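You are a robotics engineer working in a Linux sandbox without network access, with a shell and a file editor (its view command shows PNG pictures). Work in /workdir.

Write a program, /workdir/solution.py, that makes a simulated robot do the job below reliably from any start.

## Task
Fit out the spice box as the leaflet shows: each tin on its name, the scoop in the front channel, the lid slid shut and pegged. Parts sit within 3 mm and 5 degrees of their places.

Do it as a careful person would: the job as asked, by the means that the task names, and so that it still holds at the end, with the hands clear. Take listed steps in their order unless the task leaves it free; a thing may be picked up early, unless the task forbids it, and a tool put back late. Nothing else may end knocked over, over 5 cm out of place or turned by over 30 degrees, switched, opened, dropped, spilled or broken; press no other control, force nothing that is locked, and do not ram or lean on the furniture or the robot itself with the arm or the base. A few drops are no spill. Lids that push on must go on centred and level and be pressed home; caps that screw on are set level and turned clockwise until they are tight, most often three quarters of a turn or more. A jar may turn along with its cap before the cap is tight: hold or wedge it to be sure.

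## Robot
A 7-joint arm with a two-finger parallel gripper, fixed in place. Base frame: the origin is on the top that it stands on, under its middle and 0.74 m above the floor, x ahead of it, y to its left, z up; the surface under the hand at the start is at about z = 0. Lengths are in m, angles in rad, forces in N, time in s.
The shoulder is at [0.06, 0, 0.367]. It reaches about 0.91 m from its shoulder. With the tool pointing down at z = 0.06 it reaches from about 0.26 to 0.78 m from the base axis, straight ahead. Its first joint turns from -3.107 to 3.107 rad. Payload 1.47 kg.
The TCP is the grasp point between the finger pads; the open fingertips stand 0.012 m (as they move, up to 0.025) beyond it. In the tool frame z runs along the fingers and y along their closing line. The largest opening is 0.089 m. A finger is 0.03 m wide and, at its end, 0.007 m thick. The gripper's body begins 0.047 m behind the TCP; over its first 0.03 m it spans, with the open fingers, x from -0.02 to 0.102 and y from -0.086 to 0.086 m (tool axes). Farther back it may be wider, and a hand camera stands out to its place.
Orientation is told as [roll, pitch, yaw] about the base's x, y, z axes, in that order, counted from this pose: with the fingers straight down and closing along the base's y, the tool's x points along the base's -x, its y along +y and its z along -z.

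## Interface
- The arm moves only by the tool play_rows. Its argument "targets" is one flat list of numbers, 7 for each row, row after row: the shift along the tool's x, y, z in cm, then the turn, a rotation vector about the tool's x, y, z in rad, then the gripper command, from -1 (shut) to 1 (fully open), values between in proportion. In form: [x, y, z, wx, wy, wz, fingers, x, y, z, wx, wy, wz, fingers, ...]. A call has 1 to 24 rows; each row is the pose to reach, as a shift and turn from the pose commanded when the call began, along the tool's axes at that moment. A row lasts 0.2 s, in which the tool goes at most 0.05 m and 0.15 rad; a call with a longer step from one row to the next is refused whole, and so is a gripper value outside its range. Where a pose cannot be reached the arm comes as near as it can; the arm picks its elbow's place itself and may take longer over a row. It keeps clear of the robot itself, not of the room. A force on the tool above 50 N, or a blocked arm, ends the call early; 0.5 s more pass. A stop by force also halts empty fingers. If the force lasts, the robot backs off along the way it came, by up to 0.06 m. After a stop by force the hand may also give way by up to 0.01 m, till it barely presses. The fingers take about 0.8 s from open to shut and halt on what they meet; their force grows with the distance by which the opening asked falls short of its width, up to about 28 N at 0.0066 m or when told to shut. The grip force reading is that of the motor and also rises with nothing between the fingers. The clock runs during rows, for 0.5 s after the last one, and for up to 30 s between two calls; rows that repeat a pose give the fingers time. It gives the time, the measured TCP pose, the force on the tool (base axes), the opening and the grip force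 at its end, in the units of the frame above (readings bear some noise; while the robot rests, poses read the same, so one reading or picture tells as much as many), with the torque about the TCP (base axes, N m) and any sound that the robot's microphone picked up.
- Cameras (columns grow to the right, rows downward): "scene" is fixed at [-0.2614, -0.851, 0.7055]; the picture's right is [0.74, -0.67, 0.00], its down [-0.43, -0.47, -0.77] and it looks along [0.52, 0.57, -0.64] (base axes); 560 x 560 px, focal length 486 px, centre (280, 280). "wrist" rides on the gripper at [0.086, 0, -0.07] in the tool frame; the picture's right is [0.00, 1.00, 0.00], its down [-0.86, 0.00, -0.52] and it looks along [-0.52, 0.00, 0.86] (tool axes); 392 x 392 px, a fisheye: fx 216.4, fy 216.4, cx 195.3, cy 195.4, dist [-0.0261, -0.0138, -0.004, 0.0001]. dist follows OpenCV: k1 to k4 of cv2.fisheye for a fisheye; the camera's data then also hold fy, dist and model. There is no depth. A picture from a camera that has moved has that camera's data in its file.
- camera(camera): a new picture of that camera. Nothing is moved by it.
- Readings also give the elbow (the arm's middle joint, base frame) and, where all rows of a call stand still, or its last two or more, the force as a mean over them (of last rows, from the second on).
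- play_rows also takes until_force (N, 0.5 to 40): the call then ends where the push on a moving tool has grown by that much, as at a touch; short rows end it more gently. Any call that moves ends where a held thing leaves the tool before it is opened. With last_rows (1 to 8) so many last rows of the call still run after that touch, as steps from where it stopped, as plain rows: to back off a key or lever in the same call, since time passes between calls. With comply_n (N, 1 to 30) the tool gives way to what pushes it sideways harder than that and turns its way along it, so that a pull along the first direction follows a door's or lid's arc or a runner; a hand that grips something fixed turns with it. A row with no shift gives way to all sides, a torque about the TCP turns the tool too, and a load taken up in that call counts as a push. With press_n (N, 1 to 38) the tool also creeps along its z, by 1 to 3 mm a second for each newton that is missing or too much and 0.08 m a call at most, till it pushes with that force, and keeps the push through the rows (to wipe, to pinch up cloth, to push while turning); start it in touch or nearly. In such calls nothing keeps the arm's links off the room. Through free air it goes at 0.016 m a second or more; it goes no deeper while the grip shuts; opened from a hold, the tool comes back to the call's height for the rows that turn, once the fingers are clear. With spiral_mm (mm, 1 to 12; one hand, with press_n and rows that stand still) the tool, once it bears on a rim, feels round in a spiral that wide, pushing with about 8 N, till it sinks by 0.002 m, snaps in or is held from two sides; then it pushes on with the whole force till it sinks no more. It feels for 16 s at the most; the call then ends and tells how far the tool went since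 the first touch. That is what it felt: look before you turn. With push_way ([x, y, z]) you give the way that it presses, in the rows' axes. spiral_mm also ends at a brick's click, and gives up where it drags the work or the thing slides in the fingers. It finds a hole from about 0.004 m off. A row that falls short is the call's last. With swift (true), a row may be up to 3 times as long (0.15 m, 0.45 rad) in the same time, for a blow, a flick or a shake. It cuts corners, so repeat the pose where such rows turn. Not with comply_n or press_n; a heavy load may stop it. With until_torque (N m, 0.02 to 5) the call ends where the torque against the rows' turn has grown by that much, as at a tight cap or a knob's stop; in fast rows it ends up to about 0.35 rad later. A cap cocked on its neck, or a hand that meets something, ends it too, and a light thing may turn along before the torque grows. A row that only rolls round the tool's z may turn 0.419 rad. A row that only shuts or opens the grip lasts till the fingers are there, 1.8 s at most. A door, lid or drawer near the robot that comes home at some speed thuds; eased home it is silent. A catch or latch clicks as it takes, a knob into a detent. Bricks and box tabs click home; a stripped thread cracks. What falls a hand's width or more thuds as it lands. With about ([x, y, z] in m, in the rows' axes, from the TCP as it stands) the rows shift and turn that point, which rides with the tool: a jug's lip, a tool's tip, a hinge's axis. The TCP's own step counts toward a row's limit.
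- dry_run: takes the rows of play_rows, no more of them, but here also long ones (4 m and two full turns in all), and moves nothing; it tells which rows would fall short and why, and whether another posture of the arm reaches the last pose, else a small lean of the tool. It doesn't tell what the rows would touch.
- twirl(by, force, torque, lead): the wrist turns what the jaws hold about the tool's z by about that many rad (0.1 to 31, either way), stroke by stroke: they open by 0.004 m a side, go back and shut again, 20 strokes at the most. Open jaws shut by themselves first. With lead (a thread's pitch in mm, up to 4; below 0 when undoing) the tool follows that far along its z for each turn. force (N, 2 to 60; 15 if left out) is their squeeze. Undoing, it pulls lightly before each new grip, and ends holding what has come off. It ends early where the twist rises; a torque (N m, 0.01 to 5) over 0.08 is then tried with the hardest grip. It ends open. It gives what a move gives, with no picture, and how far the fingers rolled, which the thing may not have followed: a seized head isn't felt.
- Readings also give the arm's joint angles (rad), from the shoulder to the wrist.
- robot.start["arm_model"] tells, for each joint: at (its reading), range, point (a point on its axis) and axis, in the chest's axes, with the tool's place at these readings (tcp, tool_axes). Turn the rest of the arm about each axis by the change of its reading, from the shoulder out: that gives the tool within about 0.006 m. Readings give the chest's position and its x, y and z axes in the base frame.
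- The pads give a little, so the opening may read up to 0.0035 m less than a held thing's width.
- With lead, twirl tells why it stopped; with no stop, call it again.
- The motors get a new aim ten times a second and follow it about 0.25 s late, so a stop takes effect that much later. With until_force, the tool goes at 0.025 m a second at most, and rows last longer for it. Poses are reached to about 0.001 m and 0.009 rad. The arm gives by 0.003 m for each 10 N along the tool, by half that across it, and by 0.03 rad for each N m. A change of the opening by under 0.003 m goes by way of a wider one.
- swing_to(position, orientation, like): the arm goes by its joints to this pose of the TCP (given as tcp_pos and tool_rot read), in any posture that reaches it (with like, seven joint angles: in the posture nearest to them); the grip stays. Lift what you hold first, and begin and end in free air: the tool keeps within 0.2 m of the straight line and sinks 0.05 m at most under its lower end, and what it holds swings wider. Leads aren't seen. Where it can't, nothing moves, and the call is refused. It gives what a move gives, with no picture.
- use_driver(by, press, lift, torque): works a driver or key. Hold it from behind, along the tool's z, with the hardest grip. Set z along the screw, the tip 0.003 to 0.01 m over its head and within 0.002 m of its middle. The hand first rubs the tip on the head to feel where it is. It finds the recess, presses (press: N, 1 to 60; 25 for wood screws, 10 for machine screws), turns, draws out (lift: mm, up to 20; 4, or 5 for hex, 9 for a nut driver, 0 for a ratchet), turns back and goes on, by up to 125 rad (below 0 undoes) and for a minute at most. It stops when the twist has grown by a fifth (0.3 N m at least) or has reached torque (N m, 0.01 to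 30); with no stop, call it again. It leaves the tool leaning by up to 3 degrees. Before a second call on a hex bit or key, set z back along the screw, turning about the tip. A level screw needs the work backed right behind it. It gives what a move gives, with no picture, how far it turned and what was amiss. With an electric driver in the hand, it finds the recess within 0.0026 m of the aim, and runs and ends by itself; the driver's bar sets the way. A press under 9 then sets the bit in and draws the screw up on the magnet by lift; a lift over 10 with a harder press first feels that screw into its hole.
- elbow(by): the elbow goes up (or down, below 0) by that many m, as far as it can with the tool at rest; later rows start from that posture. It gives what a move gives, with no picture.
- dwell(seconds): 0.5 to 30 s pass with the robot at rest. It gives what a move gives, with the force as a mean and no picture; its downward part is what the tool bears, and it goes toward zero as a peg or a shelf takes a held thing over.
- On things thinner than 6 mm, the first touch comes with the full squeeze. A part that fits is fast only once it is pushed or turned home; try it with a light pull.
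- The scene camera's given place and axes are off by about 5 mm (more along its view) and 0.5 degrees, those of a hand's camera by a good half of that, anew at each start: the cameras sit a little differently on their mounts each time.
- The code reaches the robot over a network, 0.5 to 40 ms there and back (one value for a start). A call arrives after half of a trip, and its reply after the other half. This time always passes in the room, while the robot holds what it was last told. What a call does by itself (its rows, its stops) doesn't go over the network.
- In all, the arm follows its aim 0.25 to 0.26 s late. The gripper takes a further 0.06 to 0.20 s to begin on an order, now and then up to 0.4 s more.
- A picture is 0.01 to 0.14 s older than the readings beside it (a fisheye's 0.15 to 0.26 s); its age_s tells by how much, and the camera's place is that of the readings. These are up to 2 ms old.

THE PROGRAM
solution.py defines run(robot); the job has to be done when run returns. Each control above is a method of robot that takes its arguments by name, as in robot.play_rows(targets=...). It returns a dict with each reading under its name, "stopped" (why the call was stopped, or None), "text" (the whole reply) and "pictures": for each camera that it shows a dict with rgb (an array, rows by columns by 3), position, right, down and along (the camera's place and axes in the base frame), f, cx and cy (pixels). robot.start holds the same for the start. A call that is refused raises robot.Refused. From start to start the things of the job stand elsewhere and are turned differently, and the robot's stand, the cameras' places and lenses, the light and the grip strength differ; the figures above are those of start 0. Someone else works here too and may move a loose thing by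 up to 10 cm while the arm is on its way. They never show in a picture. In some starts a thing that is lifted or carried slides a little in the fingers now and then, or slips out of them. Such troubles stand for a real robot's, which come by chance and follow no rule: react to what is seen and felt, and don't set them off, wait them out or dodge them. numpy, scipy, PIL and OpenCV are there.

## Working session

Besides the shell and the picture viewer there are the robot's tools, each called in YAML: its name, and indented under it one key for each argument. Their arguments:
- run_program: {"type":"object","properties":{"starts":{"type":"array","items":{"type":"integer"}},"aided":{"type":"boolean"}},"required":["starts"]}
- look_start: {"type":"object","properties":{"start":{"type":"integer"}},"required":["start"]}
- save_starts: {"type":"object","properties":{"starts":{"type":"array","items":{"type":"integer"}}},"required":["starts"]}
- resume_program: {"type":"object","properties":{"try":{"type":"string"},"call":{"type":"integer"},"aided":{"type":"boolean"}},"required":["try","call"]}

Start 0 reads:
t: 0.0
tcp_pos: [0.3384, -0.2046, 0.2585]
tool_rot: [0.0, 0.0, 0.0]
ft_force: [-0.1, 0.3, -0.3]
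ft_torque: [-0.03, 0.05, 0.0]
width: 0.0888
finger_force: 0.0
joint angles: [-0.901, -0.34, 0.262, 2.581, 0.112, 0.894, 2.417]
elbow: [0.0389, 0.0491, 0.6595]
chest position: [0.0, 0.0001, 0.3669]
chest axes: [[1.0, 0.0004, 0.0], [-0.0004, 1.0, 0.0], [0.0, 0.0, 1.0]]
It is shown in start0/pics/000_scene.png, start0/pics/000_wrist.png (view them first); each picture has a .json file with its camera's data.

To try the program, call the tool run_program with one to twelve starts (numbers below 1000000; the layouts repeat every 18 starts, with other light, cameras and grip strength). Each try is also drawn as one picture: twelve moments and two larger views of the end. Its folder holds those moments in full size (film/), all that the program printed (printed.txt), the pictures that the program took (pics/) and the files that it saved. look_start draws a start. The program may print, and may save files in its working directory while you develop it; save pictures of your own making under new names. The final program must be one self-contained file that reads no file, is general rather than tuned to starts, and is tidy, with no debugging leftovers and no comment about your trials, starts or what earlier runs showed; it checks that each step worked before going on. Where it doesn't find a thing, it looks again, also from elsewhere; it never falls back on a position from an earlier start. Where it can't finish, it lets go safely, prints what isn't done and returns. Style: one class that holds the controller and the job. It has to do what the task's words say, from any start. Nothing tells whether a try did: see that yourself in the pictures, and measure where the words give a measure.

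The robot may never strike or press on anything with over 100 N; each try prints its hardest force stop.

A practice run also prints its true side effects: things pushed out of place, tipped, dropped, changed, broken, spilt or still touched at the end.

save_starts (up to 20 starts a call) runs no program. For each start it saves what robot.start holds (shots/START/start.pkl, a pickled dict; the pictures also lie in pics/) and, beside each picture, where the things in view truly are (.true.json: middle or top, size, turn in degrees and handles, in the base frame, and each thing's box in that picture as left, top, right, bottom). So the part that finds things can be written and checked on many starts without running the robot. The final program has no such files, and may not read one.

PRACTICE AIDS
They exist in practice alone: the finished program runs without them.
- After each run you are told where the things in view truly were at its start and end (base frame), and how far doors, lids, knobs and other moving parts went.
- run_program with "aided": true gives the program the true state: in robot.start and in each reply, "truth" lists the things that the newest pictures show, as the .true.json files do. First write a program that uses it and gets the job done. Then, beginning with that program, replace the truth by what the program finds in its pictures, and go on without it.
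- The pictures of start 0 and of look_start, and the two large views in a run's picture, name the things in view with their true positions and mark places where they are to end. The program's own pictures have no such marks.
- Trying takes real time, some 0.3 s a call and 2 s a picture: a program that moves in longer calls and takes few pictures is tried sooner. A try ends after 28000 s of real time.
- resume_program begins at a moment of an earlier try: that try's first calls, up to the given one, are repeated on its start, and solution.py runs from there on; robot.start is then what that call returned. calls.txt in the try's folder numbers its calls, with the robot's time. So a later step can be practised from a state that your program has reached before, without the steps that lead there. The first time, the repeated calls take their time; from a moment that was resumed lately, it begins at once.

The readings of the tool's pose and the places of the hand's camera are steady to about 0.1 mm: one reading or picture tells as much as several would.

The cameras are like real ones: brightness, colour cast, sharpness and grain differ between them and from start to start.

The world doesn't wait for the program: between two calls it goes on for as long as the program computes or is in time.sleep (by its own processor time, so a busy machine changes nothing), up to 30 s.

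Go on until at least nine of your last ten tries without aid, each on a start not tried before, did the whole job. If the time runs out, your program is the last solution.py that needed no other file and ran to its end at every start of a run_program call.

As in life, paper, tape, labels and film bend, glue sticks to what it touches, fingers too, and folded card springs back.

```bash
cd /workdir; ls -laR . | head -50; cat start0/pics/*.json; nproc; free -g; python3 -c "import cv2, scipy, numpy; print(cv2.__version__, scipy.__version__, numpy.__version__)"; pip list 2>/dev/null
```

```text
.:
total 16
drwxr-xr-x  4 agent agent 4096 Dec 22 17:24 .
drwxr-xr-x 22 root  root  4096 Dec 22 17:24 ..
drwxr-xr-x  2 agent agent 4096 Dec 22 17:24 pics
drwxr-xr-x  3 agent agent 4096 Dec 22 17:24 start0

./pics:
total 8
drwxr-xr-x 2 agent agent 4096 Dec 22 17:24 .
drwxr-xr-x 4 agent agent 4096 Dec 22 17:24 ..

./start0:
total 12
drwxr-xr-x 3 agent agent 4096 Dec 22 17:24 .
drwxr-xr-x 4 agent agent 4096 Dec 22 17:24 ..
drwxr-xr-x 2 agent agent 4096 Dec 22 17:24 pics

./start0/pics:
total 620
drwxr-xr-x 2 agent agent   4096 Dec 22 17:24 .
drwxr-xr-x 3 agent agent   4096 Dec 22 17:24 ..
-rw-r--r-- 1 agent agent    198 Jan  1  1970 000_scene.json
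-rw-r--r-- 1 agent agent 407481 Jan  1  1970 000_scene.png
-rw-r--r-- 1 agent agent    271 Jan  1  1970 000_wrist.json
-rw-r--r-- 1 agent agent 207759 Jan  1  1970 000_wrist.png
{"position": [-0.2614, -0.851, 0.7055], "right": [0.7391, -0.6735, 0.0], "down": [-0.4321, -0.4741, -0.7671], "along": [0.5167, 0.567, -0.6415], "f": 485.8, "cx": 280.0, "cy": 280.0, "age_s": 0.099}{"position": [0.2519, -0.2041, 0.3286], "right": [-0.0009, 1.0, -0.0009], "down": [0.856, 0.0012, 0.517], "along": [0.517, -0.0003, -0.856], "f": 216.4, "cx": 195.3, "cy": 195.4, "fy": 216.4, "dist": [-0.0261, -0.0138, -0.004, 0.0001], "model": "fisheye", "age_s": 0.207}2
               total        used        free      shared  buff/cache   available
Mem:               3           0           3           0           0           3
Swap:              0           0           0
4.12.0 1.16.1 2.3.5
```

View /workdir/start0/pics/000_scene.png

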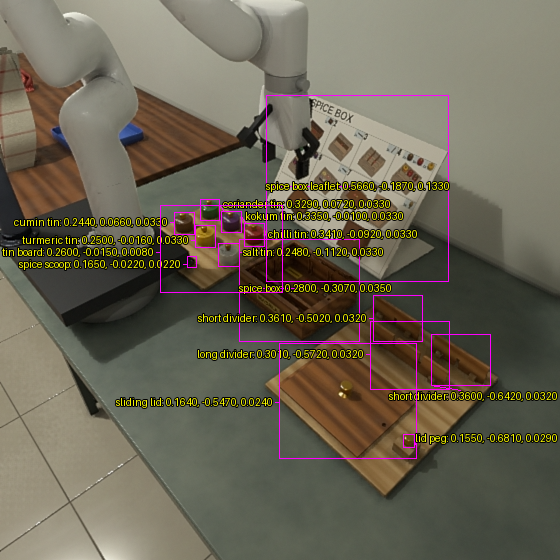

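View /workdir/start0/pics/000_wrist.png

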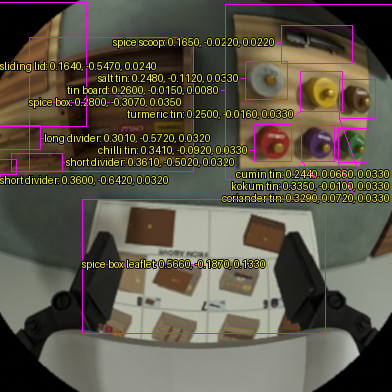

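save_starts:
  starts: [0,1,2,3,4,5,6,7,8,9,10,11,12,13,14,15,16,17]

```text
shots/0: start.pkl, pics/000_scene.true.json, pics/000_wrist.true.json
shots/1: start.pkl, pics/000_scene.true.json, pics/000_wrist.true.json
shots/2: start.pkl, pics/000_scene.true.json, pics/000_wrist.true.json
shots/3: start.pkl, pics/000_scene.true.json, pics/000_wrist.true.json
shots/4: start.pkl, pics/000_scene.true.json, pics/000_wrist.true.json
shots/5: start.pkl, pics/000_scene.true.json, pics/000_wrist.true.json
shots/6: start.pkl, pics/000_scene.true.json, pics/000_wrist.true.json
shots/7: start.pkl, pics/000_scene.true.json, pics/000_wrist.true.json
shots/8: start.pkl, pics/000_scene.true.json, pics/000_wrist.true.json
shots/9: start.pkl, pics/000_scene.true.json, pics/000_wrist.true.json
shots/10: start.pkl, pics/000_scene.true.json, pics/000_wrist.true.json
shots/11: start.pkl, pics/000_scene.true.json, pics/000_wrist.true.json
shots/12: start.pkl, pics/000_scene.true.json, pics/000_wrist.true.json
shots/13: start.pkl, pics/000_scene.true.json, pics/000_wrist.true.json
shots/14: start.pkl, pics/000_scene.true.json, pics/000_wrist.true.json
shots/15: start.pkl, pics/000_scene.true.json, pics/000_wrist.true.json
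shots/16: start.pkl, pics/000_scene.true.json, pics/000_wrist.true.json
shots/17: start.pkl, pics/000_scene.true.json, pics/000_wrist.true.json
```

```bash
cd /workdir; ls -la shots/0 shots/0/pics; cat shots/0/pics/000_scene.true.json; echo; python3 -c "
import pickle
d=pickle.load(open('shots/0/start.pkl','rb'))
for k,v in d.items():
    if k=='pictures':
        for c,p in v.items(): print(c,{a:(b if a!='rgb' else b.shape) for a,b in p.items()})
    else: print(k,v)
"
```

```text
shots/0:
total 1384
drwxr-xr-x  3 agent agent    4096 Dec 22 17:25 .
drwxr-xr-x 20 agent agent    4096 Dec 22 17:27 ..
drwxr-xr-x  2 agent agent    4096 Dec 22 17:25 pics
-rw-r--r--  1 agent agent 1404573 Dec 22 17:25 start.pkl

shots/0/pics:
total 608
drwxr-xr-x 2 agent agent   4096 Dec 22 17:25 .
drwxr-xr-x 3 agent agent   4096 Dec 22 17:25 ..
-rw-r--r-- 1 agent agent    198 Jan  1  1970 000_scene.json
-rw-r--r-- 1 agent agent 404723 Jan  1  1970 000_scene.png
-rw-r--r-- 1 agent agent   2608 Jan  1  1970 000_scene.true.json
-rw-r--r-- 1 agent agent    271 Jan  1  1970 000_wrist.json
-rw-r--r-- 1 agent agent 188891 Jan  1  1970 000_wrist.png
-rw-r--r-- 1 agent agent   2562 Jan  1  1970 000_wrist.true.json
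{"time_s": 0.0, "things": [{"name": "spice box", "centre": [0.28, -0.307, 0.035], "size": [0.191, 0.161, 0.069], "yaw": -90.0, "tilt": 0, "foot_top_z": [0.0, 0.069], "box": [239, 239, 359, 341]}, {"name": "long divider", "centre": [0.301, -0.572, 0.032], "size": [0.165, 0.005, 0.044], "yaw": -90.0, "tilt": 0, "foot_top_z": [0.01, 0.054], "box": [370, 321, 449, 389]}, {"name": "short divider", "centre": [0.361, -0.502, 0.032], "size": [0.108, 0.005, 0.044], "yaw": -90.0, "tilt": 0, "foot_top_z": [0.01, 0.054], "box": [373, 295, 422, 341]}, {"name": "short divider", "centre": [0.36, -0.642, 0.032], "size": [0.108, 0.005, 0.044], "yaw": -90.0, "tilt": 0, "foot_top_z": [0.01, 0.054], "box": [431, 334, 490, 385]}, {"name": "turmeric tin", "centre": [0.25, -0.016, 0.033], "size": [0.047, 0.047, 0.046], "yaw": -70.0, "tilt": 0, "foot_top_z": [0.01, 0.056], "box": [195, 225, 215, 247]}, {"name": "chilli tin", "centre": [0.341, -0.092, 0.033], "size": [0.047, 0.047, 0.046], "yaw": -88.0, "tilt": 0, "foot_top_z": [0.01, 0.056], "box": [244, 223, 264, 246]}, {"name": "cumin tin", "centre": [0.244, 0.066, 0.033], "size": [0.047, 0.047, 0.046], "yaw": -79.0, "tilt": 0, "foot_top_z": [0.01, 0.056], "box": [174, 212, 194, 234]}, {"name": "kokum tin", "centre": [0.335, -0.01, 0.033], "size": [0.047, 0.047, 0.046], "yaw": -97.0, "tilt": 0, "foot_top_z": [0.01, 0.056], "box": [221, 211, 241, 232]}, {"name": "salt tin", "centre": [0.248, -0.112, 0.033], "size": [0.047, 0.047, 0.046], "yaw": -107.0, "tilt": 0, "foot_top_z": [0.01, 0.056], "box": [218, 243, 239, 266]}, {"name": "coriander tin", "centre": [0.329, 0.072, 0.033], "size": [0.047, 0.047, 0.046], "yaw": -106.0, "tilt": 0, "foot_top_z": [0.01, 0.056], "box": [200, 199, 219, 220]}, {"name": "spice scoop", "centre": [0.165, -0.022, 0.022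], "size": [0.11, 0.022, 0.012], "yaw": -86.0, "tilt": 0, "foot_top_z": [0.016, 0.028], "box": [187, 256, 196, 267]}, {"name": "sliding lid", "centre": [0.164, -0.547, 0.024], "size": [0.186, 0.15, 0.027], "yaw": -90.0, "tilt": 0, "foot_top_z": [0.01, 0.037], "box": [279, 343, 416, 458]}, {"name": "lid peg", "centre": [0.155, -0.681, 0.029], "size": [0.014, 0.014, 0.036], "yaw": -90.0, "tilt": 0, "foot_top_z": [0.011, 0.047], "box": [403, 434, 414, 447]}, {"name": "spice box leaflet", "centre": [0.566, -0.187, 0.133], "size": [0.42, 0.193, 0.265], "yaw": -94.0, "tilt": 0, "foot_top_z": [0.0, 0.265], "box": [266, 95, 448, 281]}, {"name": "tin board", "centre": [0.26, -0.015, 0.008], "size": [0.26, 0.25, 0.016], "yaw": -86.0, "tilt": 0, "foot_top_z": [0.0, 0.016], "box": [160, 205, 282, 292]}]}
stopped None
text t: 0.0
tcp_pos: [0.3384, -0.2046, 0.2585]
tool_rot: [0.0, 0.0, 0.0]
ft_force: [-0.1, 0.3, -0.3]
ft_torque: [-0.03, 0.05, 0.0]
width: 0.0888
finger_force: 0.0
joint angles: [-0.901, -0.34, 0.262, 2.581, 0.112, 0.894, 2.417]
elbow: [0.0389, 0.0491, 0.6595]
chest position: [0.0, 0.0001, 0.3669]
chest axes: [[1.0, 0.0004, 0.0], [-0.0004, 1.0, 0.0], [0.0, 0.0, 1.0]]
t 0.0
tcp_pos [0.3384, -0.2046, 0.2585]
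tool_rot [0.0, 0.0, 0.0]
ft_force [-0.1, 0.3, -0.3]
ft_torque [-0.03, 0.05, 0.0]
width 0.0888
finger_force 0.0
joint angles [-0.901, -0.34, 0.262, 2.581, 0.112, 0.894, 2.417]
elbow [0.0389, 0.0491, 0.6595]
chest position [0.0, 0.0001, 0.3669]
chest axes [[1.0, 0.0004, 0.0], [-0.0004, 1.0, 0.0], [0.0, 0.0, 1.0]]
scene {'position': array([-0.2614, -0.851 ,  0.7055]), 'right': array([ 0.7391, -0.6735,  0.    ]), 'down': array([-0.4321, -0.4741, -0.7671]), 'along': array([ 0.5167,  0.567 , -0.6415]), 'f': 485.8, 'cx': 280.0, 'cy': 280.0, 'age_s': 0.099, 'rgb': (560, 560, 3)}
wrist {'position': array([ 0.2519, -0.2041,  0.3286]), 'right': array([-9.e-04,  1.e+00, -9.e-04]), 'down': array([0.856 , 0.0012, 0.517 ]), 'along': array([ 5.17e-01, -3.00e-04, -8.56e-01]), 'f': 216.4, 'cx': 195.3, 'cy': 195.4, 'fy': 216.4, 'dist': array([-0.0261, -0.0138, -0.004 ,  0.0001]), 'model': 'fisheye', 'age_s': 0.207, 'rgb': (392, 392, 3)}
arm_model {'at': [-0.90111, -0.34069, 0.26145, 2.58134, 0.11118, 0.89326, 2.41728], 'range': [[-3.05433, 3.05433], [-2.02458, 2.05949], [-3.05433, 3.05433], [-0.05236, 3.15905], [-3.05433, 3.05433], [-1.65806, 3.10669], [-3.05433, 3.05433]], 'point': [[0.06, 0.0, 0.0], [0.06, 0.0, 0.0], [-0.0008, 0.0767, 0.2762], [0.0395, 0.0477, 0.2931], [0.2813, -0.1546, 0.1384], [0.2813, -0.1546, 0.1384], [0.3383, -0.2049, 0.0414]], 'axis': [[0.0, 0.0, 1.0], [0.784, 0.6207, 0.0], [-0.2074, 0.2619, 0.9425], [0.6061, 0.7907, -0.0864], [0.5837, -0.516, -0.6269], [0.6623, 0.7492, 0.0001], [0.0, 0.0001, -1.0]], 'slides': [False, False, False, False, False, False, False], 'tcp': [0.3383, -0.2049, -0.1084], 'tool_axes': [[-1.0, -0.0004, 0.0], [-0.0004, 1.0, 0.0001], [0.0, 0.0001, -1.0]]}
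```

```bash
cd /workdir; mkdir -p v; python3 -c "
import pickle,cv2,numpy as np
ims=[]
for i in range(18):
    d=pickle.load(open(f'shots/{i}/start.pkl','rb'))
    ims.append(d['pictures']['scene']['rgb'][:,:,::-1])
    print(i,d['tcp_pos'],d['tool_rot'],d['pictures']['scene']['position'],d['pictures']['scene']['f'],d['pictures']['scene']['rgb'].shape,d['pictures']['wrist']['f'])
for k in range(3):
    cv2.imwrite(f'v/sc{k}.png',np.vstack([np.hstack(ims[k*6:k*6+3]),np.hstack(ims[k*6+3:k*6+6])]))
cv2.imwrite('v/s0.png',cv2.resize(ims[0][80:520,140:520],None,fx=3,fy=3,interpolation=cv2.INTER_CUBIC))
"
```

```text
0 [0.3384, -0.2046, 0.2585] [0.0, 0.0, 0.0] [-0.2614 -0.851   0.7055] 485.8 (560, 560, 3) 216.4
1 [0.5162, -0.1373, 0.2623] [0.0, -0.002, 0.002] [-0.1068  0.8187  1.1428] 769.3 (560, 560, 3) 216.4
2 [0.2417, 0.3009, 0.3257] [0.0, 0.0, 0.0] [-0.2225  1.1878  0.8535] 769.3 (560, 560, 3) 216.4
3 [0.0158, 0.3958, 0.2849] [0.0, 0.0, 0.0] [-0.0502  0.8942  0.7722] 592.9 (560, 560, 3) 216.4
4 [0.4498, -0.1098, 0.2813] [0.0, 0.0, 0.002] [-0.275   1.0833  0.7975] 769.3 (560, 560, 3) 216.4
5 [0.5164, 0.1375, 0.2567] [0.0, 0.0, 0.0] [0.0481 0.7366 0.8669] 543.0 (560, 560, 3) 216.4
6 [0.4604, 0.0471, 0.2987] [0.0, 0.0, 0.0] [0.4729 0.7461 0.8404] 583.1 (560, 560, 3) 216.4
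7 [0.458, 0.0672, 0.2909] [0.0, 0.0, 0.0] [-0.179   0.5969  0.9188] 573.2 (560, 560, 3) 216.4
8 [0.331, 0.2144, 0.2582] [0.0, 0.0, 0.0] [-0.1377  0.8078  0.7445] 567.0 (560, 560, 3) 216.4
9 [0.4274, 0.0268, 0.3572] [0.0, 0.0, 0.0] [0.0705 0.7634 0.8867] 557.7 (560, 560, 3) 216.4
10 [0.4573, -0.0703, 0.2896] [0.0, 0.0, 0.0] [-0.1026 -0.7185  0.8209] 580.1 (560, 560, 3) 216.4
11 [0.408, 0.3443, 0.3316] [0.0, 0.0, 0.0] [-0.0675  0.9756  1.1423] 749.9 (560, 560, 3) 216.4
12 [0.2164, 0.4485, 0.3097] [0.0, 0.0, 0.0] [-0.5105  0.9468  0.9   ] 769.3 (560, 560, 3) 216.4
13 [0.4824, 0.229, 0.2683] [0.0, 0.0, 0.0] [-0.0821  0.838   0.8074] 618.9 (560, 560, 3) 216.4
14 [0.4555, -0.0827, 0.2821] [0.0, 0.0, 0.002] [-0.0216  0.78    0.8499] 545.0 (560, 560, 3) 216.4
15 [0.2407, 0.3884, 0.3359] [0.0, 0.0, 0.0] [-0.5739  1.1818  1.2779] 769.3 (560, 560, 3) 216.4
16 [0.5179, 0.1307, 0.2574] [0.0, 0.0, 0.0] [ 0.3975 -0.6012  0.8176] 582.7 (560, 560, 3) 216.4
17 [0.3991, 0.3546, 0.3509] [0.0, 0.0, 0.0] [0.06   0.753  0.8847] 528.9 (560, 560, 3) 216.4
```

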